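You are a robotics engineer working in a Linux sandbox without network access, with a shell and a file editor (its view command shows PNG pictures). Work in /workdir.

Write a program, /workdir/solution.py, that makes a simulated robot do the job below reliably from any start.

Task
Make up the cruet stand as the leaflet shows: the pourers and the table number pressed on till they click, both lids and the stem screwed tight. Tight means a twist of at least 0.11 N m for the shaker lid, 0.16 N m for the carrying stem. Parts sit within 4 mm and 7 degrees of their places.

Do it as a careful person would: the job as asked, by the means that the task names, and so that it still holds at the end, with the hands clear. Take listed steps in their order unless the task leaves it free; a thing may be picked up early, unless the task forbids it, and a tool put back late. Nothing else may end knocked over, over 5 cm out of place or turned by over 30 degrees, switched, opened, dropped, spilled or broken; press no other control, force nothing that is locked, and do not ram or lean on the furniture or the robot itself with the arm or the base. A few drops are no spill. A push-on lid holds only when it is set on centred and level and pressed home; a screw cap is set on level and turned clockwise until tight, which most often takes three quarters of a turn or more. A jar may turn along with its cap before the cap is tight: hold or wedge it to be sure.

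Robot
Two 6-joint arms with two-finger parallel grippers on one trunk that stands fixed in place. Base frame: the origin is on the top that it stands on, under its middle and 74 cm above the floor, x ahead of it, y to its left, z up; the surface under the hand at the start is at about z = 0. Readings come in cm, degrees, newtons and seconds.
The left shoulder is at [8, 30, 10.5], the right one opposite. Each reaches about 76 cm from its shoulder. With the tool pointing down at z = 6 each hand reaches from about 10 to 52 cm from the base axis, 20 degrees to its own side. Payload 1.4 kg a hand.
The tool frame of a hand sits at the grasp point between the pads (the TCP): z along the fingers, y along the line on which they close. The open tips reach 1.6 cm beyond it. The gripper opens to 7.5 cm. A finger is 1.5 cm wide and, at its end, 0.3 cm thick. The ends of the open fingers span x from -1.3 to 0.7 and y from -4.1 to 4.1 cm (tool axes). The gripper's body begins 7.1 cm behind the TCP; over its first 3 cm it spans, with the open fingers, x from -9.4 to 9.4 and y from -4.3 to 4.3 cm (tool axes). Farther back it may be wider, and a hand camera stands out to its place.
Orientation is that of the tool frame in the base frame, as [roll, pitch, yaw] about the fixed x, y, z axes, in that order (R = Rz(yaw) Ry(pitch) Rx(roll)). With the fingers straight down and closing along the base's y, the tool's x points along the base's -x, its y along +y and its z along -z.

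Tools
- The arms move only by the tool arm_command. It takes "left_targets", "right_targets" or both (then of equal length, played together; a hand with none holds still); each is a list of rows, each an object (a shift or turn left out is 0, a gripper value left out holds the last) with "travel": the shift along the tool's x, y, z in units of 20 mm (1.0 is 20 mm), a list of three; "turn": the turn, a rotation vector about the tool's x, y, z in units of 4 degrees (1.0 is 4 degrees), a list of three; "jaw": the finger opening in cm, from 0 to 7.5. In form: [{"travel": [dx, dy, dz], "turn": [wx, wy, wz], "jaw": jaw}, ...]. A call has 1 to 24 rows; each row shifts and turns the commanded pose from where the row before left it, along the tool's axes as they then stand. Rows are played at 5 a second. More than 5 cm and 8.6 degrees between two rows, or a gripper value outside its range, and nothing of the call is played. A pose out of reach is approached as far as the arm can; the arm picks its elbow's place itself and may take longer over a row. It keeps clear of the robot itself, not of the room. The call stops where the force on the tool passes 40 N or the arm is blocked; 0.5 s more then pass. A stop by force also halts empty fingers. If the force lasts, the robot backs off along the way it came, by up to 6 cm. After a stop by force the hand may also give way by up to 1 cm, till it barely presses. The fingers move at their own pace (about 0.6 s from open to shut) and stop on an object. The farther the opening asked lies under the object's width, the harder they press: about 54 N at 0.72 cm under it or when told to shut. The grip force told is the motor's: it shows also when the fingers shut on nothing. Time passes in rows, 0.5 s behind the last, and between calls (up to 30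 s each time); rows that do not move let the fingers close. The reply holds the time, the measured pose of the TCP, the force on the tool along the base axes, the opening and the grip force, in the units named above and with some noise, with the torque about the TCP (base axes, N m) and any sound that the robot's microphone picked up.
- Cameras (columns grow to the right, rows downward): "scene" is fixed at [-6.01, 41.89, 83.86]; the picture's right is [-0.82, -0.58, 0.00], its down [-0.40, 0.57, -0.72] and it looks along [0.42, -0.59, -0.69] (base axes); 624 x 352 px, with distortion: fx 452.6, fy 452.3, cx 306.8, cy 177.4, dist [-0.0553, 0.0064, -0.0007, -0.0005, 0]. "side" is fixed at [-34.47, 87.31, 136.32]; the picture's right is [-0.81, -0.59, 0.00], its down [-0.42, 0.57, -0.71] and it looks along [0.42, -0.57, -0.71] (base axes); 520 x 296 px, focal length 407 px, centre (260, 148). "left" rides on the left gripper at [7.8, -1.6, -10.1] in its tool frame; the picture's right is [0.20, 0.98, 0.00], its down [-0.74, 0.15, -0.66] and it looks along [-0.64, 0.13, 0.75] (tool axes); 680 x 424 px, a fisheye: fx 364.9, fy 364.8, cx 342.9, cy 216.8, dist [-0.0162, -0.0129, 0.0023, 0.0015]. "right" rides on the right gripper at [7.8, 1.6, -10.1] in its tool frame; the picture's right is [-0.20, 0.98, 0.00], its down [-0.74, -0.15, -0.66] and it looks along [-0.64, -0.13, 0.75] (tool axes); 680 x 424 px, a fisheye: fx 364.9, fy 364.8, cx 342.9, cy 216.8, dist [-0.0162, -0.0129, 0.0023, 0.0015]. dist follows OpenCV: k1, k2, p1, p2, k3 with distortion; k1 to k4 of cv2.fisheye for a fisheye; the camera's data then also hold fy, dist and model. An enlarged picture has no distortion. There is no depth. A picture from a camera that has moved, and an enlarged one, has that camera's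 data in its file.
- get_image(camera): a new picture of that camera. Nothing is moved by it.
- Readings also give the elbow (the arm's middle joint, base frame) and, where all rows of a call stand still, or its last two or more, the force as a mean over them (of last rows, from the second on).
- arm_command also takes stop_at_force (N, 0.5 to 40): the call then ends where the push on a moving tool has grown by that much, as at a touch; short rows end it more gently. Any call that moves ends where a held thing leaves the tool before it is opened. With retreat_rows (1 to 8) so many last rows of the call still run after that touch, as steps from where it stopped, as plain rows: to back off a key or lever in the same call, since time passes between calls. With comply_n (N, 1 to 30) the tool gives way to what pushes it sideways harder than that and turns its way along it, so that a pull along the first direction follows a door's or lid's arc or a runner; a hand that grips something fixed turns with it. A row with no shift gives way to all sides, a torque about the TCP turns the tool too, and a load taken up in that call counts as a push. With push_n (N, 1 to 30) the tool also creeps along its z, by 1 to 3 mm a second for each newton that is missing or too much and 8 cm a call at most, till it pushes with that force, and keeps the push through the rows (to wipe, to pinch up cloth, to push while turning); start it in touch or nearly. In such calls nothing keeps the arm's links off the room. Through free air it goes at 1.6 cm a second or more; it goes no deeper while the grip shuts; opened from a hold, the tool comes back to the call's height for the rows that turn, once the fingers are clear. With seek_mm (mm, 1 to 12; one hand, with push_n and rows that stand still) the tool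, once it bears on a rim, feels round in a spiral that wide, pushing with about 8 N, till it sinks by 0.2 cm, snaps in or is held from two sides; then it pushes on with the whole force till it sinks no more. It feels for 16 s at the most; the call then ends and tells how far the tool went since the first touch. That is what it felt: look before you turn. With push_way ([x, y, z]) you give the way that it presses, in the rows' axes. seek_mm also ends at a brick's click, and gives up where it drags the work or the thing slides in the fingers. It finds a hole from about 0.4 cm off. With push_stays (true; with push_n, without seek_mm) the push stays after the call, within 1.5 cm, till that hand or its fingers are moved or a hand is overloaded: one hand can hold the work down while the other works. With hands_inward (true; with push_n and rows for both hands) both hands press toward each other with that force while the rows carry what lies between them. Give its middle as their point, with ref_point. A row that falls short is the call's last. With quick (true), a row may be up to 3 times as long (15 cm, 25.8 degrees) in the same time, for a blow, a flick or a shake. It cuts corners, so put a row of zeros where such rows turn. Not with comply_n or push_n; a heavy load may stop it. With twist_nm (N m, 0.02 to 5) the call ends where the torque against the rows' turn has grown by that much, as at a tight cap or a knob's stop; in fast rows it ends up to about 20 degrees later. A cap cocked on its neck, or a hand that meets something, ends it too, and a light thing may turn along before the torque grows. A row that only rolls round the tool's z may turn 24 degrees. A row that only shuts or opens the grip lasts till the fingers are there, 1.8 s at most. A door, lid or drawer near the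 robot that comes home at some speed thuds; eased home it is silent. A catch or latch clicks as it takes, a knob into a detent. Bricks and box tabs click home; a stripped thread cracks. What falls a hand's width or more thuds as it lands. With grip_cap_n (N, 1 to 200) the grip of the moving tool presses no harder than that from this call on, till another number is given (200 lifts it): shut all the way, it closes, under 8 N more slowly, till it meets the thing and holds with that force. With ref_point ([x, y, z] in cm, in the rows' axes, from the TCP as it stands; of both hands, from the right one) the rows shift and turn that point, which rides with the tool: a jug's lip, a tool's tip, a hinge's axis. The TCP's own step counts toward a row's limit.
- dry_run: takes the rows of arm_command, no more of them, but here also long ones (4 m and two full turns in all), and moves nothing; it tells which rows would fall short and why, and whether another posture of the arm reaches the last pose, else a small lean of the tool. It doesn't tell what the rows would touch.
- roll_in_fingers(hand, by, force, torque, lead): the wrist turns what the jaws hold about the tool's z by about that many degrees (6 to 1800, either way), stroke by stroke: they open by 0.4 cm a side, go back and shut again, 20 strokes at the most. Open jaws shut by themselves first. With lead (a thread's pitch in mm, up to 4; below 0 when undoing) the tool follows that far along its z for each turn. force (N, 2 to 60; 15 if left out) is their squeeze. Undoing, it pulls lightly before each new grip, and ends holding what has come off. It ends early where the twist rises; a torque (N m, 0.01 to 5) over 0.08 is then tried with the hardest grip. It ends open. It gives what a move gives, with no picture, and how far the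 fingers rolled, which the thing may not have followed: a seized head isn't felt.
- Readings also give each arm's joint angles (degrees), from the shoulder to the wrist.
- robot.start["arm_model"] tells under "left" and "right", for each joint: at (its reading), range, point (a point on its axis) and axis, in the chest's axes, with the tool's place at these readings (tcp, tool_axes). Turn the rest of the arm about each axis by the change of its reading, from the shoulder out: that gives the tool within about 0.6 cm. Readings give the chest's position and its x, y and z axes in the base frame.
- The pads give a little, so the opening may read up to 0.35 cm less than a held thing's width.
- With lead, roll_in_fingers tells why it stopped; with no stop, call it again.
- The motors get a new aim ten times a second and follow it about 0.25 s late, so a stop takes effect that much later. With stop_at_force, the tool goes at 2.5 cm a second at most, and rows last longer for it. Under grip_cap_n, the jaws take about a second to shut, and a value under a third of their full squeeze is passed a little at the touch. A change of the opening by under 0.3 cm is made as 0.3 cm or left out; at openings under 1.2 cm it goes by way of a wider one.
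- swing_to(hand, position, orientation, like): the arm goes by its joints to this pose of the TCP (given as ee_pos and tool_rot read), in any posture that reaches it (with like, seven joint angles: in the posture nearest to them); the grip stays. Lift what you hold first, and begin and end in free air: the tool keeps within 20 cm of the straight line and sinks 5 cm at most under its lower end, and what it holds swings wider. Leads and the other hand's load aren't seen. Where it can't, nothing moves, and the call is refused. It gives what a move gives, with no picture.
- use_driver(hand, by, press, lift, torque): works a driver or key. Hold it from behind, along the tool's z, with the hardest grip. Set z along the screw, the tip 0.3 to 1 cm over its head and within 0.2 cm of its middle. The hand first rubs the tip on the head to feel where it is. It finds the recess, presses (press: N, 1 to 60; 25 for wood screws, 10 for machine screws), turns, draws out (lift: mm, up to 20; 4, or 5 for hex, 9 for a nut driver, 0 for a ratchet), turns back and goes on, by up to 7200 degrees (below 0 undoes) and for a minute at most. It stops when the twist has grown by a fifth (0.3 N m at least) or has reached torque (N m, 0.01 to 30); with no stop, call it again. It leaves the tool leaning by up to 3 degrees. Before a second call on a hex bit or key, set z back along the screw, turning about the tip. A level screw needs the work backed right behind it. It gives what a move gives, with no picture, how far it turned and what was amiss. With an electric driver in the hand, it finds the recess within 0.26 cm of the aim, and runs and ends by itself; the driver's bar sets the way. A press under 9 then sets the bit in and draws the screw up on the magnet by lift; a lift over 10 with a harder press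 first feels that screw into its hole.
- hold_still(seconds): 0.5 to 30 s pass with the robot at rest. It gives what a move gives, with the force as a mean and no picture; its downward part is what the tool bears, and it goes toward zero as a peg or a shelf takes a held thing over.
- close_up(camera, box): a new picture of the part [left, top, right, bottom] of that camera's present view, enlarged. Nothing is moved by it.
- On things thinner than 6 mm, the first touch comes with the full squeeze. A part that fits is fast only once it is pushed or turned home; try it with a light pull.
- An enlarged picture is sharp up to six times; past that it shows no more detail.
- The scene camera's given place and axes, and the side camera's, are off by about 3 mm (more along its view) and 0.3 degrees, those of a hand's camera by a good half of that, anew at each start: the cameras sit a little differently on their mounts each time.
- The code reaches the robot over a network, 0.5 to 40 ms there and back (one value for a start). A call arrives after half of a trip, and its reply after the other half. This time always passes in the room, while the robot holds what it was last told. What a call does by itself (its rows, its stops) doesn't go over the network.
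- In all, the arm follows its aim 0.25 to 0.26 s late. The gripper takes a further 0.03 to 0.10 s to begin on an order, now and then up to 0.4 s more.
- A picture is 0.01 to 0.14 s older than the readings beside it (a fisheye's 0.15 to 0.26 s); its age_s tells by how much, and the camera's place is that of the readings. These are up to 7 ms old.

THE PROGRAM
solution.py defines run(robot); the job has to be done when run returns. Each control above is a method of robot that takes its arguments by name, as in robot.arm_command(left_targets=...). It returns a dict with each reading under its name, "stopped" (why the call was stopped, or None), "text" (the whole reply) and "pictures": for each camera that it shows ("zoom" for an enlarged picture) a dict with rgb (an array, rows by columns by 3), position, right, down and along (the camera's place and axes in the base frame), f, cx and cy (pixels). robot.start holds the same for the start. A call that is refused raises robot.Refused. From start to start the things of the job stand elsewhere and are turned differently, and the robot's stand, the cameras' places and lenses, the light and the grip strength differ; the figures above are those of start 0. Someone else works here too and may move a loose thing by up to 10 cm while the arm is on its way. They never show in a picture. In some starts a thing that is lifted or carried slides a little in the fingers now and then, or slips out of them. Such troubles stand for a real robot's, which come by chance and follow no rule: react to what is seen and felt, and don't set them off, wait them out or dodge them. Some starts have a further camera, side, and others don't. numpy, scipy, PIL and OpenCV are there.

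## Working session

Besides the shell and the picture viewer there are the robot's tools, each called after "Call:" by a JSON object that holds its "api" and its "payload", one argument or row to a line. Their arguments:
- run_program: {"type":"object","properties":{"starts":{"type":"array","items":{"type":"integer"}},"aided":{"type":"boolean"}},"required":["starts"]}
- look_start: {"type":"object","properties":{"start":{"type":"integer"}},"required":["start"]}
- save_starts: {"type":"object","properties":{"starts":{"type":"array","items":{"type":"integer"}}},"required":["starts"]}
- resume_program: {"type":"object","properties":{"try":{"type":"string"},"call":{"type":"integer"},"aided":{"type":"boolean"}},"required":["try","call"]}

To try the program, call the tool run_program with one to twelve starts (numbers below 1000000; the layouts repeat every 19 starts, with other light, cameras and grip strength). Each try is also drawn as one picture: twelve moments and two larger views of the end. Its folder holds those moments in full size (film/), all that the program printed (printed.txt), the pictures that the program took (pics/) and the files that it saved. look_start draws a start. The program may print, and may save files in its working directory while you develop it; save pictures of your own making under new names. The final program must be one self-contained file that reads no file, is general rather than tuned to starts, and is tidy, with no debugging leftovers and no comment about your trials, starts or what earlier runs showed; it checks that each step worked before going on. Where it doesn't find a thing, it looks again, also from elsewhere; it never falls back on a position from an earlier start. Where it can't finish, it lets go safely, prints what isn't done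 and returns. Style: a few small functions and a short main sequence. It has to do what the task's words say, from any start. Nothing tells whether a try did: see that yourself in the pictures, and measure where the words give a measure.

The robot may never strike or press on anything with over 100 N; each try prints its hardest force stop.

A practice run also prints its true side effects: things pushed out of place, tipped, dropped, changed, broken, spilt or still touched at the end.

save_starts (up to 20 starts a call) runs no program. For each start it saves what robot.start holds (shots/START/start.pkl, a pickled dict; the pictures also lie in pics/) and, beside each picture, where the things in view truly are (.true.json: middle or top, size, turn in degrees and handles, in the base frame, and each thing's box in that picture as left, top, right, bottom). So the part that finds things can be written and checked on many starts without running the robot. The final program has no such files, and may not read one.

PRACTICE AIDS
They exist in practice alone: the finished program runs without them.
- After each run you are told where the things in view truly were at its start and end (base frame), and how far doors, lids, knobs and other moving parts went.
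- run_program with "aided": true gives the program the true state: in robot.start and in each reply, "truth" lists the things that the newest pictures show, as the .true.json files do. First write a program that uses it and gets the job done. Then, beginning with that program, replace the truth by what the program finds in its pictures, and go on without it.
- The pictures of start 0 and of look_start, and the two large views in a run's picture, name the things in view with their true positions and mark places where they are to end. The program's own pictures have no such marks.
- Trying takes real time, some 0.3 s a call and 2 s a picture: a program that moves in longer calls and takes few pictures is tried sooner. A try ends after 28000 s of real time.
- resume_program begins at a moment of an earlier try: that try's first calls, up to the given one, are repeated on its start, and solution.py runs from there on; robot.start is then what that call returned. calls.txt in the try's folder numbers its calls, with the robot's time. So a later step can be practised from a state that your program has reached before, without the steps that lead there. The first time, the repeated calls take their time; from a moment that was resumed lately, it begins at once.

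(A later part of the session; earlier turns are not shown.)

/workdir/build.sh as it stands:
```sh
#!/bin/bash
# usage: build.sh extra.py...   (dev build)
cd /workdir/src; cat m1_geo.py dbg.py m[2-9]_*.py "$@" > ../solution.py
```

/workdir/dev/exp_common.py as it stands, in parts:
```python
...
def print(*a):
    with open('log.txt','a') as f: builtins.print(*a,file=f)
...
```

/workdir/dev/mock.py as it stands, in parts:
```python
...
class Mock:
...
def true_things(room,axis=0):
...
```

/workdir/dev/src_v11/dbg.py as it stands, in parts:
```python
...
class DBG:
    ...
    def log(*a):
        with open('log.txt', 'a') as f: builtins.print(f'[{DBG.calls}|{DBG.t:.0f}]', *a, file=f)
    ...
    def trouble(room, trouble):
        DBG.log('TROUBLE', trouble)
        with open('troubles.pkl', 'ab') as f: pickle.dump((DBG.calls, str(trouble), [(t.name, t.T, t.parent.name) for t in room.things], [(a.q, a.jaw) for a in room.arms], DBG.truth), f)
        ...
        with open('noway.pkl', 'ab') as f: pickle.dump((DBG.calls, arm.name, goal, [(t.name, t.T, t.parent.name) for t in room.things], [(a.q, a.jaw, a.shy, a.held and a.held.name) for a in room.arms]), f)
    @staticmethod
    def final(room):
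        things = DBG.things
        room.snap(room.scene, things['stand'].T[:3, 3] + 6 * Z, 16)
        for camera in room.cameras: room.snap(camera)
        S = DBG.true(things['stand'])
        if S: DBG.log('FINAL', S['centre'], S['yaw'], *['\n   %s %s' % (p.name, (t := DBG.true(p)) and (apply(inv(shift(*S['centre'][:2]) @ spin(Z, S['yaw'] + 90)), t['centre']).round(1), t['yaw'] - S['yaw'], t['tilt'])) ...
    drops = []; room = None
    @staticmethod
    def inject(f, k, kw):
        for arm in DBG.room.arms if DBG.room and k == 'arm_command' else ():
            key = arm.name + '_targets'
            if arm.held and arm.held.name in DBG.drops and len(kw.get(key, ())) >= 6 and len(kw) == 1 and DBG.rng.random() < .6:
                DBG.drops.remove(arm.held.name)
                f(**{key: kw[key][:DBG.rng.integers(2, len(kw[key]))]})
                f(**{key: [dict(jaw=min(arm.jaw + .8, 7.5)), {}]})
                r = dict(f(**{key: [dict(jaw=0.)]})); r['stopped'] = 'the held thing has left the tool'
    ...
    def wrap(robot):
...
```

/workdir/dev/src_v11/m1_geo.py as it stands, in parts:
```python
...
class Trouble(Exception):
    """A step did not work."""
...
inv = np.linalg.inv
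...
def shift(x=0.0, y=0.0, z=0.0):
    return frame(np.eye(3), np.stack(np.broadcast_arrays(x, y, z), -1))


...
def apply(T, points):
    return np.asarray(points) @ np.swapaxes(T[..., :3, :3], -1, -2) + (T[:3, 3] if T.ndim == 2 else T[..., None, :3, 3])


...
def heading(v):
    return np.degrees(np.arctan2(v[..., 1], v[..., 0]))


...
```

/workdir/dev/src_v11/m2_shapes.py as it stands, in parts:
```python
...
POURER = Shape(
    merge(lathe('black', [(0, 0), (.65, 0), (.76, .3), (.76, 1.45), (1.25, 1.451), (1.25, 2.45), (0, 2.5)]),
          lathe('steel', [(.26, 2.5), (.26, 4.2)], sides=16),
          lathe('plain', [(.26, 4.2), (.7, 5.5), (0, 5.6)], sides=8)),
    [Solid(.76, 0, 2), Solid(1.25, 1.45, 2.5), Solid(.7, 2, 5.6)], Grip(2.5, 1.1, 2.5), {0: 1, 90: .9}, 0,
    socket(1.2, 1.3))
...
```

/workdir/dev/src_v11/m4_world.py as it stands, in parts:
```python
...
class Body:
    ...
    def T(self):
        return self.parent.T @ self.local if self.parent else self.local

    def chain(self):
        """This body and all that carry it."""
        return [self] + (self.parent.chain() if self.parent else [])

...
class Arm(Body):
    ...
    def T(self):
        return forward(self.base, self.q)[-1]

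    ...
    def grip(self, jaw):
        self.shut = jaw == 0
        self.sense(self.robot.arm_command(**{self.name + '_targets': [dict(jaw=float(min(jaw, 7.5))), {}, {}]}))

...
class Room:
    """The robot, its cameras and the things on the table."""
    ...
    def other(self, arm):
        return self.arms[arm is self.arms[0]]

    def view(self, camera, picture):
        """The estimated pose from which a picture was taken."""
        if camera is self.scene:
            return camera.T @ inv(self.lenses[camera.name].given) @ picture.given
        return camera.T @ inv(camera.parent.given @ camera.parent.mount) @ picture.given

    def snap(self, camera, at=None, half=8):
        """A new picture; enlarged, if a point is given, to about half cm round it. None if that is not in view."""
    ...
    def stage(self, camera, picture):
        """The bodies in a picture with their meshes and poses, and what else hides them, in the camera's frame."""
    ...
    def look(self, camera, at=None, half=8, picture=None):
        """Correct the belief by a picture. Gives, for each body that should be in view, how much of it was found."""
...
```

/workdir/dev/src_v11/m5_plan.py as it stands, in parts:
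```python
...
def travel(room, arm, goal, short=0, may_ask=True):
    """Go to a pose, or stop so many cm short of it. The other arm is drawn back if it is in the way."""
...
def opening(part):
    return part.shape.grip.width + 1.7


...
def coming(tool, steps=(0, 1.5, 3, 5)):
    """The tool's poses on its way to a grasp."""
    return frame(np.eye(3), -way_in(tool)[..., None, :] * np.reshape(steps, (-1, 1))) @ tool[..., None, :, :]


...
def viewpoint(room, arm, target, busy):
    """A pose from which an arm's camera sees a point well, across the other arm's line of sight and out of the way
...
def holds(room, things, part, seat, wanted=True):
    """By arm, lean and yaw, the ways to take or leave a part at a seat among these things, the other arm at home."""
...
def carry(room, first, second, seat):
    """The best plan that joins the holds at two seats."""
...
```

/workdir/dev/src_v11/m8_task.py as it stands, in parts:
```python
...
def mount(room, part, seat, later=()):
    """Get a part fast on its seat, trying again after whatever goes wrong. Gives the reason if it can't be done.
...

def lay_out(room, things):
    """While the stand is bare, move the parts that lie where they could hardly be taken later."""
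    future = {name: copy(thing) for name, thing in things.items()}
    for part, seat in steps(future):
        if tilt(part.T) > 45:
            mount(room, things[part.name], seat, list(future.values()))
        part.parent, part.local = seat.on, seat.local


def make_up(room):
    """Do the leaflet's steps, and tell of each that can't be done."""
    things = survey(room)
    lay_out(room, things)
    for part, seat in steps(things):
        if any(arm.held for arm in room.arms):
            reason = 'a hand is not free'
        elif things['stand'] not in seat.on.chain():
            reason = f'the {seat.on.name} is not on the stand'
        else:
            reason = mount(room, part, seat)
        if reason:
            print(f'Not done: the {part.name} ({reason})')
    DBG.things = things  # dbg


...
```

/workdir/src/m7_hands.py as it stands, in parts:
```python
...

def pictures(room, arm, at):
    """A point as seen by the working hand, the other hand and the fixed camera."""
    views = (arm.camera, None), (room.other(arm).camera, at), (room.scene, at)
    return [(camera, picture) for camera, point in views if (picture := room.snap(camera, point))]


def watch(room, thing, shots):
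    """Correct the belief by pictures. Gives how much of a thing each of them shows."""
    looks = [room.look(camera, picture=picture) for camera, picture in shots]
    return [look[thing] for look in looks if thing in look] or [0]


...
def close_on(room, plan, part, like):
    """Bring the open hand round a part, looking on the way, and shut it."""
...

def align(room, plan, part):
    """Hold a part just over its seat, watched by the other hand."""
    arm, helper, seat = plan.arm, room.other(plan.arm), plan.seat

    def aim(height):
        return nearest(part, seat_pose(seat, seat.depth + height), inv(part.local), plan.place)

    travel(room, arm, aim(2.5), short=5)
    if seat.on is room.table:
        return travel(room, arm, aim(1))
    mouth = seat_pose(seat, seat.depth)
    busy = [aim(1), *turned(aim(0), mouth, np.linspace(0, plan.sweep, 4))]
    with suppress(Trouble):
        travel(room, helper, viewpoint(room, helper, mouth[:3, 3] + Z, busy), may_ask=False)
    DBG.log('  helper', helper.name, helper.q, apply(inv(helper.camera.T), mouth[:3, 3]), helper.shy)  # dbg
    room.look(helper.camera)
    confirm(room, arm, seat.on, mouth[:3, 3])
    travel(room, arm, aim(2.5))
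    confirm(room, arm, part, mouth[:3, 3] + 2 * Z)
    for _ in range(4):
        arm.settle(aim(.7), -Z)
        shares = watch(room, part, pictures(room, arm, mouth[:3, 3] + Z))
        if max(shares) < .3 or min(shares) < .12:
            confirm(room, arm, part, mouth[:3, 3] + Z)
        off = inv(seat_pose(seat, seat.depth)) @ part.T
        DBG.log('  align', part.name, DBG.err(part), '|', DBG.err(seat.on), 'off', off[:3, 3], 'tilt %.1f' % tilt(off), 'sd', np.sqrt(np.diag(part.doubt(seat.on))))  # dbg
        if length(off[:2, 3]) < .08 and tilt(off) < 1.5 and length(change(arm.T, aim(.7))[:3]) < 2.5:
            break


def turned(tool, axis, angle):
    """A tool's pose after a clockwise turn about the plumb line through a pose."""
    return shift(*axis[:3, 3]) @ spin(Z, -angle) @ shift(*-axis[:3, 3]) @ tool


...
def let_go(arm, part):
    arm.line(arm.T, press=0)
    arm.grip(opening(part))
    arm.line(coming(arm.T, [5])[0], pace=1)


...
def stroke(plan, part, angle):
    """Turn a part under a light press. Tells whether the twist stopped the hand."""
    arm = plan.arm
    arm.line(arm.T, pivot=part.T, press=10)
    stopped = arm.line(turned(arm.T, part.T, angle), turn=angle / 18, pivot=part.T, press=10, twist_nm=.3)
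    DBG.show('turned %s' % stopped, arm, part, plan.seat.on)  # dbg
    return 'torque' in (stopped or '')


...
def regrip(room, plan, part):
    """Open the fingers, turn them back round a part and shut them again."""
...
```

```bash
cd /workdir && python3 - <<'E'
import re
p='src/m7_hands.py'; s=open(p).read()
old='''    busy = [aim(1), *turned(aim(0), mouth, np.linspace(0, plan.sweep, 4))]
    with suppress(Trouble):
        travel(room, helper, viewpoint(room, helper, mouth[:3, 3] + Z, busy), may_ask=False)
    DBG.log('  helper', helper.name, helper.q, apply(inv(helper.camera.T), mouth[:3, 3]), helper.shy)  # dbg
    room.look(helper.camera)
'''
new='''    call_helper(room, plan, aim(0), mouth[:3, 3] + Z)
'''
assert old in s; s=s.replace(old,new)
old='''def align(room, plan, part):
    """Hold a part just over its seat, watched by the other hand."""
    arm, helper, seat = plan.arm, room.other(plan.arm), plan.seat
'''
new='''def call_helper(room, plan, tool, point):
    """Have the other hand watch a point, out of the way of a tool that works there."""
    helper = room.other(plan.arm)
    busy = [shift(z=1) @ tool, *turned(tool, shift(*point), np.linspace(0, plan.sweep, 4))]
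    with suppress(Trouble):
        travel(room, helper, viewpoint(room, helper, point, busy), may_ask=False)
    DBG.log('  helper', helper.name, helper.q, apply(inv(helper.camera.T), point), helper.shy)  # dbg
    room.look(helper.camera)


def align(room, plan, part):
    """Hold a part just over its seat, watched by the other hand."""
    arm, seat = plan.arm, plan.seat
'''
assert old in s; s=s.replace(old,new)
s=s.replace('''def pictures(room, arm, at):
    """A point as seen by the working hand, the other hand and the fixed camera."""''','''def pictures(room, arm, at):
    """A point as seen by the working hand, the other hand and the fixed camera."""''')
s=s.replace("turn=angle / 18, pivot","turn=max(abs(angle) / 18, 1), pivot")
s=s.rstrip('\n')+'''


# ---------------------------------------------------------------- aiming the spouts

def spout_angle(room, part):
    """How far a pourer must be turned clockwise for its spout to point as the leaflet shows."""
    top = apply(part.T, 3.5 * Z)
    shots = [(camera, picture) for camera in room.cameras if (picture := room.snap(camera, top, 5))]
    watch(room, part, shots)
    return DBG.spout(room, part, shots)


def swivel(room, plan, part, angle):
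    """Turn a part clockwise by an angle, in as many strokes as that takes."""
    count = int(abs(angle) / plan.sweep) + 1
    plan = plan._replace(place=turned(plan.place, part.T, max(-angle / count, 0)))
    close_on(room, plan, part, plan.place)
    try:
        for k in range(count):
            if k:
                regrip(room, plan, part)
            stroke(plan, part, angle / count)
    finally:
        if plan.arm.shut:
            let_go(plan.arm, part)


def ready_to_turn(room, part, seat):
    """Bring one hand over a part that is on its seat, and the other to watch. Gives the plan for turning it."""
    seat = seat._replace(press=10, twist=1)
    ways = holds(room, room.things, part, seat)
    plan = carry(room, ways, ways, seat)
    if not plan.sweep:
        raise Trouble(f'no way to turn the {part.name}')
    DBG.log('PLAN turn', part.name, '%.1f' % plan.cost, plan.arm.name, plan.lean, plan.sweep)  # dbg
    plan.arm.grip(opening(part))
    travel(room, plan.arm, coming(plan.place, [5])[0])
    room.look(plan.arm.camera)
    call_helper(room, plan, plan.place, apply(part.T, 4 * Z))
    return plan
'''
open(p,'w').write(s)

p='src/m8_task.py'; s=open(p).read()
old='''def lay_out(room, things):'''
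new='''def aim_spout(room, part, seat):
    """Turn a pourer that has clicked till its spout points the right way. Gives the reason if it can't be done."""
    plan, reason = None, 'its spout points the wrong way'
    for _ in range(8):
        try:
            plan = plan or ready_to_turn(room, part, seat)
            angle = spout_angle(room, part)
            if abs(angle) < 2.5:
                return None
            swivel(room, plan, part, angle)
        except (Trouble, room.robot.Refused) as trouble:
            plan, reason = None, str(trouble)
            for arm in room.arms:
                arm.mishaps.append(arm.T)
            DBG.trouble(room, trouble)  # dbg
    return reason


def lay_out(room, things):'''
assert old in s; s=s.replace(old,new)
old='''            reason = mount(room, part, seat)
        if reason:'''
new='''            reason = mount(room, part, seat) or part.shape is POURER and aim_spout(room, part, seat)
        if reason:'''
assert old in s; s=s.replace(old,new)
open(p,'w').write(s)

p='src/dbg.py'; s=open(p).read()
old="    drops = []; room = None\n"
new='''    drops = []; room = None; script = {}
    @staticmethod
    def spout(room, part, shots, angle=None):
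        stand = part.chain()[-2]
        t, S = DBG.true(part), DBG.true(stand)
        true = t and S and (t['yaw'] - S['yaw'] + 180) % 360 - 180
        data = []
        for camera, p in shots:
            b, placed, others, balls = room.stage(camera, p)
            data.append((camera.name, {**p.__dict__, 'rgb': p.rgb.astype(np.uint8), 'tints': None, 'hues': None}, inv(room.view(camera, p)), [(x.name, T) for x, (_, T) in zip(b, placed)], [T for _, T in others], balls))
        with open('spouts.pkl', 'ab') as f: pickle.dump((DBG.calls, part.name, part.T, stand.T, true, t, data), f)
        DBG.log('SPOUT', part.name, 'true', true, 'seen', angle and round(angle, 1), 'cruet', (c := DBG.true(part.parent)) and (c['centre'], c['yaw'], c['tilt']), 'stand', S and (S['centre'], S['yaw']))
        if angle is None:
            todo = DBG.script.setdefault(part.name, [(14, -9), (-25, 6)][len(DBG.script) % 2][::-1] + ())
            DBG.script[part.name] = todo[:-1]
            return true - (todo[-1] if todo else 0)
'''
assert old in s; s=s.replace(old,new)
open(p,'w').write(s)
open('src/x4.py','w').write('''

_steps = steps
def steps(things):
    return itertools.islice(_steps(things), 5)
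''')
E
cat > tmp/turnplan.py <<'E'
import sys,pickle,os
os.chdir('/workdir/tmp')
for m in 'm1_geo dbg m2_shapes m3_see m4_world m5_plan m6_find m7_hands m8_task'.split(): exec(open(f'/workdir/src/{m}.py').read())
exec(open('/workdir/dev/mock.py').read())
for n in (0,3,14,16,9):
    robot=DBG.wrap(Mock(n)); room=Room(robot); P=true_things(room)
    for k,(part,seat) in enumerate(steps(P)):
        if k>4: break
        room.things=[t for t in room.things if not (t.parent is part and t.name=='socket')]
        part.parent,part.local=seat.on,seat.local
        if part.shape is POURER:
            st=seat._replace(press=10,twist=1); w=holds(room,room.things,part,st); pl=carry(room,w,w,st)
            print(n,P['stand'].T[:2,3],part.name,'%.1f'%pl.cost,pl.arm.name,pl.lean,pl.sweep,'yaw %.0f'%heading(-pl.place[:3,0]), w.cost.min((1,2)))
E
python3 tmp/turnplan.py
```

```text
0 [ 38.  -22.5] first pourer 8.0 right 30 120 yaw 60 [4.49 3.87]
0 [ 38.  -22.5] second pourer 7.9 right 30 120 yaw 45 [24.25  3.86]
3 [38.  -2.5] first pourer 8.2 left 40 105 yaw -0 [3.96 4.75]
3 [38.  -2.5] second pourer 7.7 right 35 120 yaw 75 [6.19 3.72]
14 [33.  -7.5] first pourer 7.8 left 40 120 yaw -0 [3.69 4.  ]
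14 [33.  -7.5] second pourer 7.6 right 35 120 yaw 75 [7.31 3.68]
16 [38.  -2.5] first pourer 8.2 left 40 105 yaw -0 [3.96 4.75]
16 [38.  -2.5] second pourer 7.7 right 35 120 yaw 75 [6.19 3.72]
9 [ 38.  -22.5] first pourer 8.0 right 30 120 yaw 60 [4.49 3.87]
9 [ 38.  -22.5] second pourer 7.9 right 30 120 yaw 45 [24.19  3.87]
```

```bash
cd /workdir && ./build.sh x4.py && python3 -c "import solution"
```

```text
(no output)
```

Call:
{"api": "run_program", "payload": {
  "starts": [172,174,183,185,186,187,189,180],
  "aided": true
}}

```text
start 172: the program ran to its end; ended at 830 s after 514 calls; force stops 0; side effects: none; picture: runs/030_start172/film.png
truly, at the start (base frame, cm): cruet stand base middle [38.0, -22.5, 1.3], turned -90.0 degrees; small oil cruet middle [45.8, 9.7, 5.7], turned -90.0 degrees; small vinegar cruet middle [47.9, -1.0, 5.7], turned -116.0 degrees; glazed salt shaker middle [37.9, -41.7, 3.4], turned 52.0 degrees; glazed pepper shaker middle [36.6, -53.7, 3.4], turned -92.0 degrees; toothpick holder middle [26.9, 4.1, 3.7], turned -90.0 degrees; cruet pourer middle [35.8, 9.6, 3.3], turned -90.0 degrees; cruet pourer middle [49.3, -16.7, 1.3], turned -6.0 degrees; shaker lid middle [27.9, -45.4, 1.4], turned -92.0 degrees; shaker lid middle [27.6, -53.4, 1.4], turned -92.0 degrees; carrying stem middle [45.9, -59.1, 7.6], turned -92.0 degrees; table number middle [49.4, -25.4, 0.9], turned -137.0 degrees; cruet tray middle [37.2, -52.7, 1.1], turned -92.0 degrees; cruet tray middle [36.9, 4.6, 0.9], turned -90.0 degrees; burger press plunger middle [6.0, -97.0, 30.2], slid to -0.0 (shut 0.0, open 8.5); salad spinner basket middle [35.0, -100.5, 16.9], turned to -0.0 degrees (shut 0.0, open 360.0)
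truly, at the end (base frame, cm): cruet stand base middle [38.1, -22.5, 1.3], turned -90.0 degrees; small oil cruet middle [41.1, -16.2, 6.2], turned -72.0 degrees; small vinegar cruet middle [41.2, -28.8, 6.2], turned -137.0 degrees; glazed salt shaker middle [37.9, -41.7, 3.4], turned 52.0 degrees; glazed pepper shaker middle [36.6, -53.7, 3.4], turned -92.0 degrees; toothpick holder middle [26.9, 4.1, 3.7], turned -90.0 degrees; cruet pourer middle [41.1, -16.2, 13.0], turned -91.0 degrees; cruet pourer middle [41.2, -28.8, 13.0], turned -91.0 degrees; shaker lid middle [27.9, -45.4, 1.4], turned -92.0 degrees; shaker lid middle [27.6, -53.4, 1.4], turned -92.0 degrees; carrying stem middle [41.1, -22.5, 8.6], turned -36.0 degrees; table number middle [49.4, -25.4, 0.9], turned -137.0 degrees; cruet tray middle [37.2, -52.7, 1.1], turned -92.0 degrees; cruet tray middle [36.9, 4.6, 0.9], turned -90.0 degrees; leaflet middle [64.7, -22.7, 13.3], turned -89.0 degrees
truly, parts that move: burger press plunger slides from 0 (shut) to 85 (open) mm: -0 at the start, -0 to -0 on the way, -0 at the end; salad spinner basket turns from 0 (shut) to 360 (open) degrees: -0 at the start, -0 to -0 on the way, -0 at the end

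start 174: the program ran to its end; ended at 943 s after 537 calls; force stops 0; side effects: none; picture: runs/030_start174/film.png
truly, at the start (base frame, cm): cruet stand base middle [38.0, -2.5, 1.3], turned -90.0 degrees; small oil cruet middle [46.2, 31.2, 5.7], turned -92.0 degrees; small vinegar cruet middle [50.3, 7.5, 5.3], turned 96.0 degrees; glazed salt shaker middle [39.9, -22.1, 3.4], turned 176.0 degrees; glazed pepper shaker middle [35.7, -32.8, 3.4], turned -89.0 degrees; toothpick holder middle [27.0, 26.4, 3.7], turned -92.0 degrees; cruet pourer middle [36.2, 31.6, 3.3], turned -92.0 degrees; cruet pourer middle [50.1, 1.2, 1.3], turned -167.0 degrees; shaker lid middle [26.6, -24.9, 1.4], turned -89.0 degrees; shaker lid middle [26.7, -32.9, 1.4], turned -89.0 degrees; carrying stem middle [45.3, -37.7, 7.6], turned -89.0 degrees; table number middle [47.0, -21.4, 1.3], turned -23.0 degrees; cruet tray middle [37.0, 26.5, 0.9], turned -92.0 degrees; cruet tray middle [36.2, -31.8, 1.1], turned -89.0 degrees; leaflet middle [65.3, -3.3, 13.3], turned -91.0 degrees
truly, at the end (base frame, cm): cruet stand base middle [37.9, -2.5, 1.3], turned -89.0 degrees; small oil cruet middle [40.9, 3.8, 6.2], turned -119.0 degrees; small vinegar cruet middle [41.1, -8.5, 6.2], turned -51.0 degrees; glazed salt shaker middle [39.9, -22.1, 3.4], turned 176.0 degrees; glazed pepper shaker middle [35.7, -32.8, 3.4], turned -89.0 degrees; toothpick holder middle [27.0, 26.4, 3.7], turned -92.0 degrees; cruet pourer middle [40.9, 3.8, 13.0], turned -90.0 degrees; cruet pourer middle [41.1, -8.5, 13.0], turned -88.0 degrees; shaker lid middle [26.6, -24.9, 1.4], turned -89.0 degrees; shaker lid middle [26.7, -32.9, 1.4], turned -89.0 degrees; carrying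 stem middle [40.9, -2.4, 8.6], turned -29.0 degrees; table number middle [47.0, -21.4, 1.3], turned -23.0 degrees; cruet tray middle [36.2, -31.8, 1.1], turned -89.0 degrees; cruet tray middle [37.0, 26.5, 0.9], turned -92.0 degrees; salad spinner lid middle [34.5, -80.5, 25.5], turned to -0.0 degrees (shut 0.0, open 105.0); salad spinner basket middle [35.0, -80.5, 16.9], turned to -0.0 degrees (shut 0.0, open 360.0)
truly, parts that move: salad spinner lid turns from 0 (shut) to 105 (open) degrees: -0 at the start, -0 to -0 on the way, -0 at the end; salad spinner basket turns from 0 (shut) to 360 (open) degrees: -0 at the start, -0 to -0 on the way, -0 at the end

start 183: the program ran to its end; ended at 883 s after 516 calls; force stops 0; side effects: none; picture: runs/030_start183/film.png
truly, at the start (base frame, cm): cruet stand base middle [38.0, -22.5, 1.3], turned -90.0 degrees; small oil cruet middle [45.4, 9.8, 5.7], turned -88.0 degrees; small vinegar cruet middle [47.6, -1.0, 5.7], turned -60.0 degrees; glazed salt shaker middle [38.1, -41.2, 3.4], turned -151.0 degrees; glazed pepper shaker middle [36.3, -53.1, 3.4], turned -85.0 degrees; toothpick holder middle [26.6, 3.6, 3.7], turned -88.0 degrees; cruet pourer middle [35.4, 9.4, 3.3], turned -88.0 degrees; cruet pourer middle [50.6, -11.0, 1.3], turned -120.0 degrees; shaker lid middle [26.6, -46.0, 1.4], turned -85.0 degrees; shaker lid middle [27.3, -53.9, 1.4], turned -85.0 degrees; carrying stem middle [46.2, -57.3, 7.6], turned -85.0 degrees; table number middle [47.4, -40.8, 1.3], turned 46.0 degrees; cruet tray middle [36.7, -52.1, 1.1], turned -85.0 degrees; cruet tray middle [36.5, 4.4, 0.9], turned -88.0 degrees; spray arm tray middle [30.0, 20.5, -24.4], turned -90.0 degrees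; salad spinner basket middle [35.0, -100.5, 16.9], turned to -0.0 degrees (shut 0.0, open 360.0)
truly, at the end (base frame, cm): cruet stand base middle [38.1, -22.5, 1.3], turned -90.0 degrees; small oil cruet middle [41.1, -16.3, 6.2], turned -79.0 degrees; small vinegar cruet middle [41.1, -28.8, 6.2], turned -21.0 degrees; glazed salt shaker middle [38.1, -41.2, 3.4], turned -151.0 degrees; glazed pepper shaker middle [36.3, -53.1, 3.4], turned -85.0 degrees; toothpick holder middle [26.6, 3.6, 3.7], turned -88.0 degrees; cruet pourer middle [41.1, -16.3, 13.0], turned -91.0 degrees; cruet pourer middle [41.1, -28.8, 13.0], turned -91.0 degrees; shaker lid middle [26.6, -46.0, 1.4], turned -85.0 degrees; shaker lid middle [27.3, -53.9, 1.4], turned -85.0 degrees; carrying stem middle [41.1, -22.5, 8.6], turned -15.0 degrees; table number middle [47.4, -40.7, 1.3], turned 46.0 degrees; cruet tray middle [36.7, -52.1, 1.1], turned -85.0 degrees; cruet tray middle [36.6, 4.4, 0.9], turned -88.0 degrees; leaflet middle [64.5, -22.5, 13.3], turned -90.0 degrees
truly, parts that move: salad spinner basket turns from 0 (shut) to 360 (open) degrees: -0 at the start, -0 to -0 on the way, -0 at the end

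start 185: the program ran to its end; ended at 886 s after 511 calls; force stops 0; side effects: none; picture: runs/030_start185/film.png
truly, at the start (base frame, cm): cruet stand base middle [33.0, -7.5, 1.3], turned -90.0 degrees; small oil cruet middle [40.0, 26.7, 5.7], turned -91.0 degrees; small vinegar cruet middle [44.7, -15.3, 5.3], turned -7.0 degrees; glazed salt shaker middle [34.5, -25.9, 3.4], turned -35.0 degrees; glazed pepper shaker middle [32.5, -36.0, 3.4], turned -90.0 degrees; toothpick holder middle [20.9, 21.6, 3.7], turned -91.0 degrees; cruet pourer middle [30.0, 26.9, 3.3], turned -91.0 degrees; cruet pourer middle [44.7, 3.6, 1.3], turned 139.0 degrees; shaker lid middle [23.5, -28.0, 1.4], turned -90.0 degrees; shaker lid middle [23.5, -36.0, 1.4], turned -90.0 degrees; carrying stem middle [42.0, -41.0, 7.6], turned -90.0 degrees; table number middle [45.7, -25.4, 1.3], turned -106.0 degrees; cruet tray middle [30.9, 21.9, 0.9], turned -91.0 degrees; cruet tray middle [33.0, -35.0, 1.1], turned -90.0 degrees; leaflet middle [59.9, -6.0, 13.3], turned -90.0 degrees; spray arm tray middle [25.0, 35.5, -24.4], turned -90.0 degrees
truly, at the end (base frame, cm): cruet stand base middle [33.0, -7.5, 1.3], turned -90.0 degrees; small vinegar cruet middle [36.1, -13.6, 6.2], turned -18.0 degrees; glazed salt shaker middle [34.5, -25.9, 3.4], turned -35.0 degrees; glazed pepper shaker middle [32.5, -36.0, 3.4], turned -90.0 degrees; toothpick holder middle [20.9, 21.6, 3.7], turned -91.0 degrees; cruet pourer middle [36.0, -1.3, 13.0], turned -91.0 degrees; cruet pourer middle [36.1, -13.6, 13.0], turned -89.0 degrees; shaker lid middle [23.5, -28.0, 1.4], turned -90.0 degrees; shaker lid middle [23.5, -36.0, 1.4], turned -90.0 degrees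; carrying stem middle [36.0, -7.5, 8.6], turned -18.0 degrees; table number middle [45.7, -25.4, 1.3], turned -106.0 degrees; cruet tray middle [33.0, -35.0, 1.1], turned -90.0 degrees; cruet tray middle [31.0, 22.0, 0.9], turned -91.0 degrees

start 186: the program ran to its end; ended at 782 s after 449 calls; force stops 0; side effects: none; picture: runs/030_start186/film.png
truly, at the start (base frame, cm): cruet stand base middle [38.0, -22.5, 1.3], turned -90.0 degrees; small oil cruet middle [45.8, 9.6, 5.7], turned -86.0 degrees; small vinegar cruet middle [48.2, -3.3, 5.7], turned 35.0 degrees; glazed salt shaker middle [51.3, -33.4, 3.0], turned 169.0 degrees; glazed pepper shaker middle [36.4, -55.8, 3.4], turned -87.0 degrees; toothpick holder middle [27.2, 2.9, 3.7], turned -86.0 degrees; cruet pourer middle [35.8, 9.0, 3.3], turned -86.0 degrees; cruet pourer middle [36.5, -2.0, 3.3], turned -86.0 degrees; shaker lid middle [27.0, -48.3, 1.4], turned -87.0 degrees; shaker lid middle [27.4, -56.3, 1.4], turned -87.0 degrees; carrying stem middle [46.2, -60.3, 7.6], turned -87.0 degrees; table number middle [41.6, -43.1, 1.5], turned 116.0 degrees; leaflet middle [65.2, -23.6, 13.3], turned -89.0 degrees; cruet tray middle [37.2, 4.1, 0.9], turned -86.0 degrees; cruet tray middle [36.9, -54.8, 1.1], turned -87.0 degrees
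truly, at the end (base frame, cm): cruet stand base middle [38.1, -22.6, 1.3], turned -90.0 degrees; small oil cruet middle [41.1, -16.5, 6.2], turned -97.0 degrees; small vinegar cruet middle [41.1, -28.8, 6.2], turned 4.0 degrees; glazed salt shaker middle [51.3, -33.4, 3.0], turned 169.0 degrees; glazed pepper shaker middle [36.4, -55.8, 3.4], turned -87.0 degrees; toothpick holder middle [27.2, 2.9, 3.7], turned -86.0 degrees; cruet pourer middle [41.1, -28.8, 13.0], turned -90.0 degrees; cruet pourer middle [41.1, -16.5, 13.0], turned -91.0 degrees; shaker lid middle [27.0, -48.3, 1.4], turned -87.0 degrees; shaker lid middle [27.4, -56.3, 1.4], turned -87.0 degrees; carrying stem middle [41.1, -22.5, 8.6], turned -20.0 degrees; table number middle [41.6, -43.1, 1.5], turned 116.0 degrees; cruet tray middle [36.8, -54.8, 1.1], turned -87.0 degrees; cruet tray middle [37.2, 4.0, 0.9], turned -86.0 degrees; leaflet middle [65.2, -23.6, 13.3], turned -89.0 degrees

start 187: the program ran to its end; ended at 953 s after 543 calls; force stops 0; side effects: none; picture: runs/030_start187/film.png
truly, at the start (base frame, cm): cruet stand base middle [38.0, -2.5, 1.3], turned -90.0 degrees; small oil cruet middle [46.4, 30.2, 5.7], turned -92.0 degrees; small vinegar cruet middle [47.3, 18.2, 5.7], turned -73.0 degrees; glazed salt shaker middle [37.1, -18.2, 3.4], turned 168.0 degrees; glazed pepper shaker middle [34.8, -30.6, 3.4], turned -84.0 degrees; toothpick holder middle [27.2, 25.4, 3.7], turned -92.0 degrees; cruet pourer middle [36.4, 30.6, 3.3], turned -92.0 degrees; cruet pourer middle [50.4, 4.5, 1.3], turned -5.0 degrees; shaker lid middle [25.0, -23.6, 1.4], turned -84.0 degrees; shaker lid middle [25.9, -31.5, 1.4], turned -84.0 degrees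; carrying stem middle [44.7, -34.5, 7.6], turned -83.0 degrees; table number middle [49.6, -8.1, 0.9], turned -18.0 degrees; cruet tray middle [37.2, 25.5, 0.9], turned -92.0 degrees; cruet tray middle [35.2, -29.5, 1.1], turned -84.0 degrees; leaflet middle [64.5, -2.5, 13.3], turned -90.0 degrees
truly, at the end (base frame, cm): cruet stand base middle [38.0, -2.5, 1.3], turned -90.0 degrees; small oil cruet middle [41.1, 3.7, 6.2], turned -123.0 degrees; small vinegar cruet middle [41.1, -8.6, 6.2], turned -25.0 degrees; glazed salt shaker middle [37.1, -18.2, 3.4], turned 168.0 degrees; glazed pepper shaker middle [34.8, -30.6, 3.4], turned -84.0 degrees; toothpick holder middle [27.2, 25.4, 3.7], turned -92.0 degrees; cruet pourer middle [41.1, 3.7, 13.0], turned -91.0 degrees; cruet pourer middle [41.1, -8.6, 13.0], turned -90.0 degrees; shaker lid middle [25.0, -23.6, 1.4], turned -84.0 degrees; shaker lid middle [25.8, -31.5, 1.4], turned -84.0 degrees; carrying stem middle [41.0, -2.5, 8.6], turned -22.0 degrees; table number middle [49.6, -8.1, 0.9], turned -18.0 degrees; cruet tray middle [35.2, -29.5, 1.1], turned -84.0 degrees; cruet tray middle [37.2, 25.5, 0.9], turned -92.0 degrees; salad spinner lid middle [34.5, -80.5, 25.5], turned to -0.0 degrees (shut 0.0, open 105.0); salad spinner basket middle [35.0, -80.5, 16.9], turned to -0.0 degrees (shut 0.0, open 360.0)
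truly, parts that move: salad spinner lid turns from 0 (shut) to 105 (open) degrees: -0 at the start, -0 to -0 on the way, -0 at the end; salad spinner basket turns from 0 (shut) to 360 (open) degrees: -0 at the start, -0 to -0 on the way, -0 at the end

start 189: the program ran to its end; ended at 687 s after 407 calls; force stops 0; side effects: none; picture: runs/030_start189/film.png
truly, at the start (base frame, cm): cruet stand base middle [38.0, -22.5, 1.3], turned -90.0 degrees; small oil cruet middle [47.0, 10.0, 5.7], turned -90.0 degrees; small vinegar cruet middle [47.0, -1.0, 5.7], turned -90.0 degrees; glazed salt shaker middle [39.3, -40.4, 3.4], turned -138.0 degrees; glazed pepper shaker middle [36.3, -52.5, 3.4], turned -91.0 degrees; toothpick holder middle [28.0, 4.5, 3.7], turned -90.0 degrees; cruet pourer middle [37.0, 10.0, 3.3], turned -90.0 degrees; cruet pourer middle [37.0, -1.0, 3.3], turned -90.0 degrees; shaker lid middle [27.5, -44.3, 1.4], turned -91.0 degrees; shaker lid middle [27.3, -52.3, 1.4], turned -91.0 degrees; carrying stem middle [45.7, -57.7, 7.6], turned -91.0 degrees; table number middle [50.9, -26.4, 0.9], turned 50.0 degrees; leaflet middle [64.7, -24.0, 13.3], turned -90.0 degrees; cruet tray middle [36.8, -51.5, 1.1], turned -91.0 degrees; cruet tray middle [38.0, 5.0, 0.9], turned -90.0 degrees
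truly, at the end (base frame, cm): cruet stand base middle [38.1, -22.5, 1.3], turned -89.0 degrees; small oil cruet middle [41.1, -16.3, 6.2], turned -74.0 degrees; small vinegar cruet middle [41.2, -28.8, 6.2], turned -61.0 degrees; glazed salt shaker middle [39.3, -40.4, 3.4], turned -138.0 degrees; glazed pepper shaker middle [36.3, -52.5, 3.4], turned -91.0 degrees; toothpick holder middle [28.1, 4.4, 3.7], turned -90.0 degrees; cruet pourer middle [41.1, -16.3, 13.0], turned -91.0 degrees; cruet pourer middle [41.2, -28.8, 13.0], turned -89.0 degrees; shaker lid middle [27.5, -44.3, 1.4], turned -91.0 degrees; shaker lid middle [27.3, -52.3, 1.4], turned -91.0 degrees; carrying stem middle [41.1, -22.5, 8.6], turned -26.0 degrees; table number middle [50.9, -26.4, 0.9], turned 50.0 degrees; cruet tray middle [36.8, -51.5, 1.1], turned -91.0 degrees; leaflet middle [64.7, -24.0, 13.3], turned -90.0 degrees; cruet tray middle [38.2, 4.9, 0.9], turned -90.0 degrees

start 180: the program ran to its end; ended at 960 s after 532 calls; force stops 0; side effects: none; picture: runs/030_start180/film.png
truly, at the start (base frame, cm): cruet stand base middle [38.0, -22.5, 1.3], turned -90.0 degrees; small oil cruet middle [46.4, 8.8, 5.7], turned -90.0 degrees; small vinegar cruet middle [46.4, -2.2, 5.7], turned -90.0 degrees; glazed salt shaker middle [39.8, -38.9, 3.4], turned -105.0 degrees; glazed pepper shaker middle [37.4, -50.8, 3.4], turned -90.0 degrees; toothpick holder middle [27.4, 3.3, 3.7], turned -90.0 degrees; cruet pourer middle [36.4, 8.8, 3.3], turned -90.0 degrees; cruet pourer middle [50.9, -11.6, 1.3], turned -74.0 degrees; shaker lid middle [28.4, -42.8, 1.4], turned -90.0 degrees; shaker lid middle [28.4, -50.8, 1.4], turned -90.0 degrees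; carrying stem middle [46.8, -55.9, 7.6], turned -90.0 degrees; table number middle [51.2, -44.1, 1.3], turned -25.0 degrees; cruet tray middle [37.9, -49.8, 1.1], turned -90.0 degrees; cruet tray middle [37.4, 3.8, 0.9], turned -90.0 degrees; spray arm tray middle [30.0, 20.5, -24.4], turned -90.0 degrees; burger press plunger middle [6.0, -97.0, 30.2], slid to -0.0 (shut 0.0, open 8.5)
truly, at the end (base frame, cm): cruet stand base middle [38.1, -22.6, 1.3], turned -91.0 degrees; small oil cruet middle [41.2, -16.5, 6.2], turned -82.0 degrees; small vinegar cruet middle [41.1, -28.9, 6.2], turned -55.0 degrees; glazed salt shaker middle [39.8, -38.9, 3.4], turned -105.0 degrees; glazed pepper shaker middle [37.4, -50.8, 3.4], turned -90.0 degrees; toothpick holder middle [27.5, 3.3, 3.7], turned -90.0 degrees; cruet pourer middle [41.2, -16.5, 13.0], turned -92.0 degrees; cruet pourer middle [41.1, -28.9, 13.0], turned -90.0 degrees; shaker lid middle [28.4, -42.8, 1.4], turned -90.0 degrees; shaker lid middle [28.4, -50.8, 1.4], turned -90.0 degrees; carrying stem middle [41.1, -22.6, 8.6], turned -29.0 degrees; table number middle [51.2, -44.1, 1.3], turned -25.0 degrees; cruet tray middle [37.9, -49.8, 1.1], turned -90.0 degrees; cruet tray middle [37.5, 3.7, 0.9], turned -90.0 degrees; leaflet middle [64.5, -22.5, 13.3], turned -90.0 degrees
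truly, parts that move: burger press plunger slides from 0 (shut) to 85 (open) mm: -0 at the start, -0 to -0 on the way, -0 at the end; salad spinner basket turns from 0 (shut) to 360 (open) degrees: -0 at the start, -0 to -0 on the way, -0 at the end
```

```bash
cd /workdir && cp dev/final_v11.py solution.py; for d in runs/030*; do echo $d; grep "SPOUT\|PLAN turn\|TROUBLE" $d/log.txt | cut -c1-200; done
```

```text
runs/030_start172
[332|582] PLAN turn first pourer 8.5 right 30 120
[339|587] SPOUT first pourer true -57.0 seen None cruet ([41.0, -16.4, 6.2], -105.0, 0) stand ([38.1, -22.5, 1.3], -90.0)
[353|613] SPOUT first pourer true 14.0 seen None cruet ([41.2, -16.2, 6.2], -70.0, 0) stand ([38.1, -22.5, 1.3], -90.0)
[369|637] SPOUT first pourer true -8.0 seen None cruet ([41.1, -16.3, 6.2], -74.0, 0) stand ([38.1, -22.5, 1.3], -90.0)
[383|655] SPOUT first pourer true -3.0 seen None cruet ([41.1, -16.2, 6.2], -72.0, 0) stand ([38.1, -22.5, 1.3], -90.0)
[397|671] SPOUT first pourer true -1.0 seen None cruet ([41.1, -16.2, 6.2], -72.0, 0) stand ([38.1, -22.5, 1.3], -90.0)
[455|752] PLAN turn second pourer 8.2 right 30 120
[462|756] SPOUT second pourer true 0.0 seen None cruet ([41.1, -28.9, 6.2], -136.0, 0) stand ([38.1, -22.5, 1.3], -90.0)
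[478|780] SPOUT second pourer true -25.0 seen None cruet ([41.2, -28.7, 6.2], -141.0, 0) stand ([38.1, -22.5, 1.3], -90.0)
[494|804] SPOUT second pourer true 5.0 seen None cruet ([41.2, -28.8, 6.2], -137.0, 0) stand ([38.1, -22.5, 1.3], -90.0)
[508|820] SPOUT second pourer true -1.0 seen None cruet ([41.2, -28.8, 6.2], -137.0, 0) stand ([38.1, -22.5, 1.3], -90.0)
runs/030_start174
[51|146] TROUBLE the second pourer is not where it was
[360|667] PLAN turn first pourer 8.4 left 40 105
[368|675] SPOUT first pourer true -32.0 seen None cruet ([40.9, 3.7, 6.2], -128.0, 0) stand ([37.9, -2.5, 1.3], -89.0)
[384|703] SPOUT first pourer true 13.0 seen None cruet ([40.8, 3.7, 6.2], -117.0, 0) stand ([37.9, -2.5, 1.3], -89.0)
[400|728] SPOUT first pourer true -7.0 seen None cruet ([40.9, 3.9, 6.2], -122.0, 0) stand ([37.9, -2.5, 1.3], -89.0)
[414|746] SPOUT first pourer true -1.0 seen None cruet ([40.9, 3.8, 6.2], -119.0, 0) stand ([37.9, -2.5, 1.3], -89.0)
[468|832] PLAN turn second pourer 7.5 right 35 120
[477|847] SPOUT second pourer true 155.0 seen None cruet ([41.1, -8.7, 6.2], 65.0, 0) stand ([37.9, -2.5, 1.3], -89.0)
[501|887] SPOUT second pourer true -22.0 seen None cruet ([41.1, -8.5, 6.2], -54.0, 0) stand ([37.9, -2.5, 1.3], -89.0)
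[515|913] SPOUT second pourer true 4.0 seen None cruet ([41.1, -8.5, 6.2], -51.0, 0) stand ([37.9, -2.5, 1.3], -89.0)
[531|932] SPOUT second pourer true 1.0 seen None cruet ([41.1, -8.5, 6.2], -51.0, 0) stand ([37.9, -2.5, 1.3], -89.0)
runs/030_start180
[283|542] PLAN turn first pourer 7.7 right 25 135
[290|547] SPOUT first pourer true -42.0 seen None cruet ([41.2, -16.4, 6.2], -101.0, 0) stand ([38.1, -22.6, 1.3], -91.0)
[304|573] SPOUT first pourer true 13.0 seen None cruet ([41.2, -16.5, 6.2], -81.0, 0) stand ([38.1, -22.6, 1.3], -91.0)
[318|595] SPOUT first pourer true -8.0 seen None cruet ([41.2, -16.5, 6.2], -84.0, 0) stand ([38.1, -22.6, 1.3], -91.0)
[332|613] SPOUT first pourer true -1.0 seen None cruet ([41.2, -16.5, 6.2], -82.0, 0) stand ([38.1, -22.6, 1.3], -91.0)
[358|653] TROUBLE the second pourer is not where it was
[386|722] TROUBLE the second pourer is not where it was
[474|874] PLAN turn second pourer 7.6 right 25 135
[481|880] SPOUT second pourer true -65.0 seen None cruet ([41.1, -28.9, 6.2], -63.0, 0) stand ([38.1, -22.6, 1.3], -91.0)
[495|905] SPOUT second pourer true -25.0 seen None cruet ([41.1, -28.9, 6.2], -57.0, 0) stand ([38.1, -22.6, 1.3], -91.0)
[511|932] SPOUT second pourer true 4.0 seen None cruet ([41.0, -29.0, 6.2], -52.0, 0) stand ([38.1, -22.6, 1.3], -91.0)
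[525|948] SPOUT second pourer true 1.0 seen None cruet ([41.1, -28.9, 6.2], -55.0, 0) stand ([38.1, -22.6, 1.3], -91.0)
runs/030_start183
[355|654] PLAN turn first pourer 7.6 right 25 120
[362|658] SPOUT first pourer true -31.0 seen None cruet ([41.1, -16.3, 6.2], -94.0, 0) stand ([38.1, -22.5, 1.3], -90.0)
[378|687] SPOUT first pourer true 13.0 seen None cruet ([41.1, -16.4, 6.2], -81.0, 0) stand ([38.1, -22.5, 1.3], -90.0)
[392|709] SPOUT first pourer true -9.0 seen None cruet ([41.1, -16.5, 6.2], -83.0, 0) stand ([38.1, -22.5, 1.3], -90.0)
[406|728] SPOUT first pourer true -1.0 seen None cruet ([41.1, -16.3, 6.2], -79.0, 0) stand ([38.1, -22.5, 1.3], -90.0)
[457|795] PLAN turn second pourer 7.4 right 25 135
[464|800] SPOUT second pourer true -88.0 seen None cruet ([41.2, -28.8, 6.2], -45.0, 0) stand ([38.1, -22.5, 1.3], -90.0)
[480|830] SPOUT second pourer true -26.0 seen None cruet ([41.2, -28.8, 6.2], -23.0, 0) stand ([38.1, -22.5, 1.3], -90.0)
[496|856] SPOUT second pourer true 4.0 seen None cruet ([41.1, -28.9, 6.2], -20.0, 0) stand ([38.1, -22.5, 1.3], -90.0)
[510|873] SPOUT second pourer true -1.0 seen None cruet ([41.1, -28.8, 6.2], -21.0, 0) stand ([38.1, -22.5, 1.3], -90.0)
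runs/030_start185
[340|618] PLAN turn first pourer 8.8 left 40 120
[348|628] SPOUT first pourer true -13.0 seen None cruet ([36.0, -1.4, 6.2], -133.0, 0) stand ([33.0, -7.5, 1.3], -90.0)
[362|652] SPOUT first pourer true 13.0 seen None cruet ([36.0, -1.4, 6.2], -131.0, 0) stand ([33.0, -7.5, 1.3], -90.0)
[378|675] SPOUT first pourer true -9.0 seen None cruet ([36.1, -1.2, 6.2], -139.0, 0) stand ([33.0, -7.5, 1.3], -90.0)
[396|699] SPOUT first pourer true -1.0 seen None cruet ([36.0, -1.3, 6.2], -136.0, 0) stand ([33.0, -7.5, 1.3], -90.0)
[453|797] PLAN turn second pourer 7.7 right 35 120
[461|808] SPOUT second pourer true 37.0 seen None cruet ([36.1, -13.7, 6.2], -2.0, 0) stand ([33.0, -7.5, 1.3], -90.0)
[475|832] SPOUT second pourer true -23.0 seen None cruet ([36.1, -13.6, 6.2], -22.0, 0) stand ([33.0, -7.5, 1.3], -90.0)
[489|856] SPOUT second pourer true 4.0 seen None cruet ([36.1, -13.6, 6.2], -17.0, 0) stand ([33.0, -7.5, 1.3], -90.0)
[505|875] SPOUT second pourer true 1.0 seen None cruet ([36.1, -13.6, 6.2], -18.0, 0) stand ([33.0, -7.5, 1.3], -90.0)
runs/030_start186
[297|561] PLAN turn first pourer 8.0 right 30 120
[304|567] SPOUT first pourer true -25.0 seen None cruet ([41.0, -16.4, 6.2], -105.0, 0) stand ([38.1, -22.6, 1.3], -90.0)
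[318|592] SPOUT first pourer true 14.0 seen None cruet ([41.1, -16.5, 6.2], -95.0, 0) stand ([38.1, -22.6, 1.3], -90.0)
[332|613] SPOUT first pourer true -8.0 seen None cruet ([41.1, -16.5, 6.2], -97.0, 0) stand ([38.1, -22.6, 1.3], -90.0)
[346|632] SPOUT first pourer true -1.0 seen None cruet ([41.1, -16.5, 6.2], -97.0, 0) stand ([38.1, -22.6, 1.3], -90.0)
[391|700] PLAN turn second pourer 8.0 right 30 120
[398|703] SPOUT second pourer true -50.0 seen None cruet ([41.1, -28.9, 6.2], 1.0, 0) stand ([38.1, -22.6, 1.3], -90.0)
[412|727] SPOUT second pourer true -26.0 seen None cruet ([41.1, -28.9, 6.2], 3.0, 0) stand ([38.1, -22.6, 1.3], -90.0)
[426|750] SPOUT second pourer true 5.0 seen None cruet ([41.1, -28.9, 6.2], 7.0, 0) stand ([38.1, -22.6, 1.3], -90.0)
[442|769] SPOUT second pourer true 0.0 seen None cruet ([41.1, -28.8, 6.2], 4.0, 0) stand ([38.1, -22.6, 1.3], -90.0)
runs/030_start187
[49|161] TROUBLE the second pourer is not where it was
[373|694] PLAN turn first pourer 8.0 left 40 120
[381|703] SPOUT first pourer true -33.0 seen None cruet ([40.9, 3.6, 6.2], -130.0, 0) stand ([38.0, -2.5, 1.3], -90.0)
[397|731] SPOUT first pourer true 14.0 seen None cruet ([41.0, 3.5, 6.2], -119.0, 0) stand ([38.0, -2.5, 1.3], -90.0)
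[413|753] SPOUT first pourer true -9.0 seen None cruet ([41.0, 3.7, 6.2], -124.0, 0) stand ([38.0, -2.5, 1.3], -90.0)
[429|774] SPOUT first pourer true -1.0 seen None cruet ([41.1, 3.7, 6.2], -123.0, 0) stand ([38.0, -2.5, 1.3], -90.0)
[479|849] PLAN turn second pourer 7.7 right 35 120
[489|867] SPOUT second pourer true -83.0 seen None cruet ([40.9, -8.7, 6.2], -55.0, 0) stand ([38.0, -2.5, 1.3], -90.0)
[505|894] SPOUT second pourer true -25.0 seen None cruet ([41.1, -8.8, 6.2], -34.0, 0) stand ([38.0, -2.5, 1.3], -90.0)
[521|920] SPOUT second pourer true 5.0 seen None cruet ([41.1, -8.6, 6.2], -24.0, 0) stand ([38.0, -2.5, 1.3], -90.0)
[537|942] SPOUT second pourer true 0.0 seen None cruet ([41.1, -8.6, 6.2], -25.0, 0) stand ([38.0, -2.5, 1.3], -90.0)
runs/030_start189
[261|482] PLAN turn first pourer 7.6 right 30 135
[268|487] SPOUT first pourer true -36.0 seen None cruet ([41.1, -16.4, 6.2], -85.0, 0) stand ([38.1, -22.5, 1.3], -89.0)
[282|513] SPOUT first pourer true 14.0 seen None cruet ([41.0, -16.4, 6.2], -71.0, 0) stand ([38.1, -22.5, 1.3], -89.0)
[296|534] SPOUT first pourer true -8.0 seen None cruet ([41.1, -16.3, 6.2], -76.0, 0) stand ([38.1, -22.5, 1.3], -89.0)
[314|558] SPOUT first pourer true -2.0 seen None cruet ([41.1, -16.3, 6.2], -74.0, 0) stand ([38.1, -22.5, 1.3], -89.0)
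[352|608] PLAN turn second pourer 7.7 right 30 135
[359|613] SPOUT second pourer true -47.0 seen None cruet ([41.3, -28.7, 6.2], -69.0, 0) stand ([38.1, -22.5, 1.3], -89.0)
[373|636] SPOUT second pourer true -26.0 seen None cruet ([41.3, -28.7, 6.2], -67.0, 0) stand ([38.1, -22.5, 1.3], -89.0)
[387|660] SPOUT second pourer true 6.0 seen None cruet ([41.2, -28.8, 6.2], -60.0, 0) stand ([38.1, -22.5, 1.3], -89.0)
[401|677] SPOUT second pourer true 0.0 seen None cruet ([41.2, -28.8, 6.2], -61.0, 0) stand ([38.1, -22.5, 1.3], -89.0)
```

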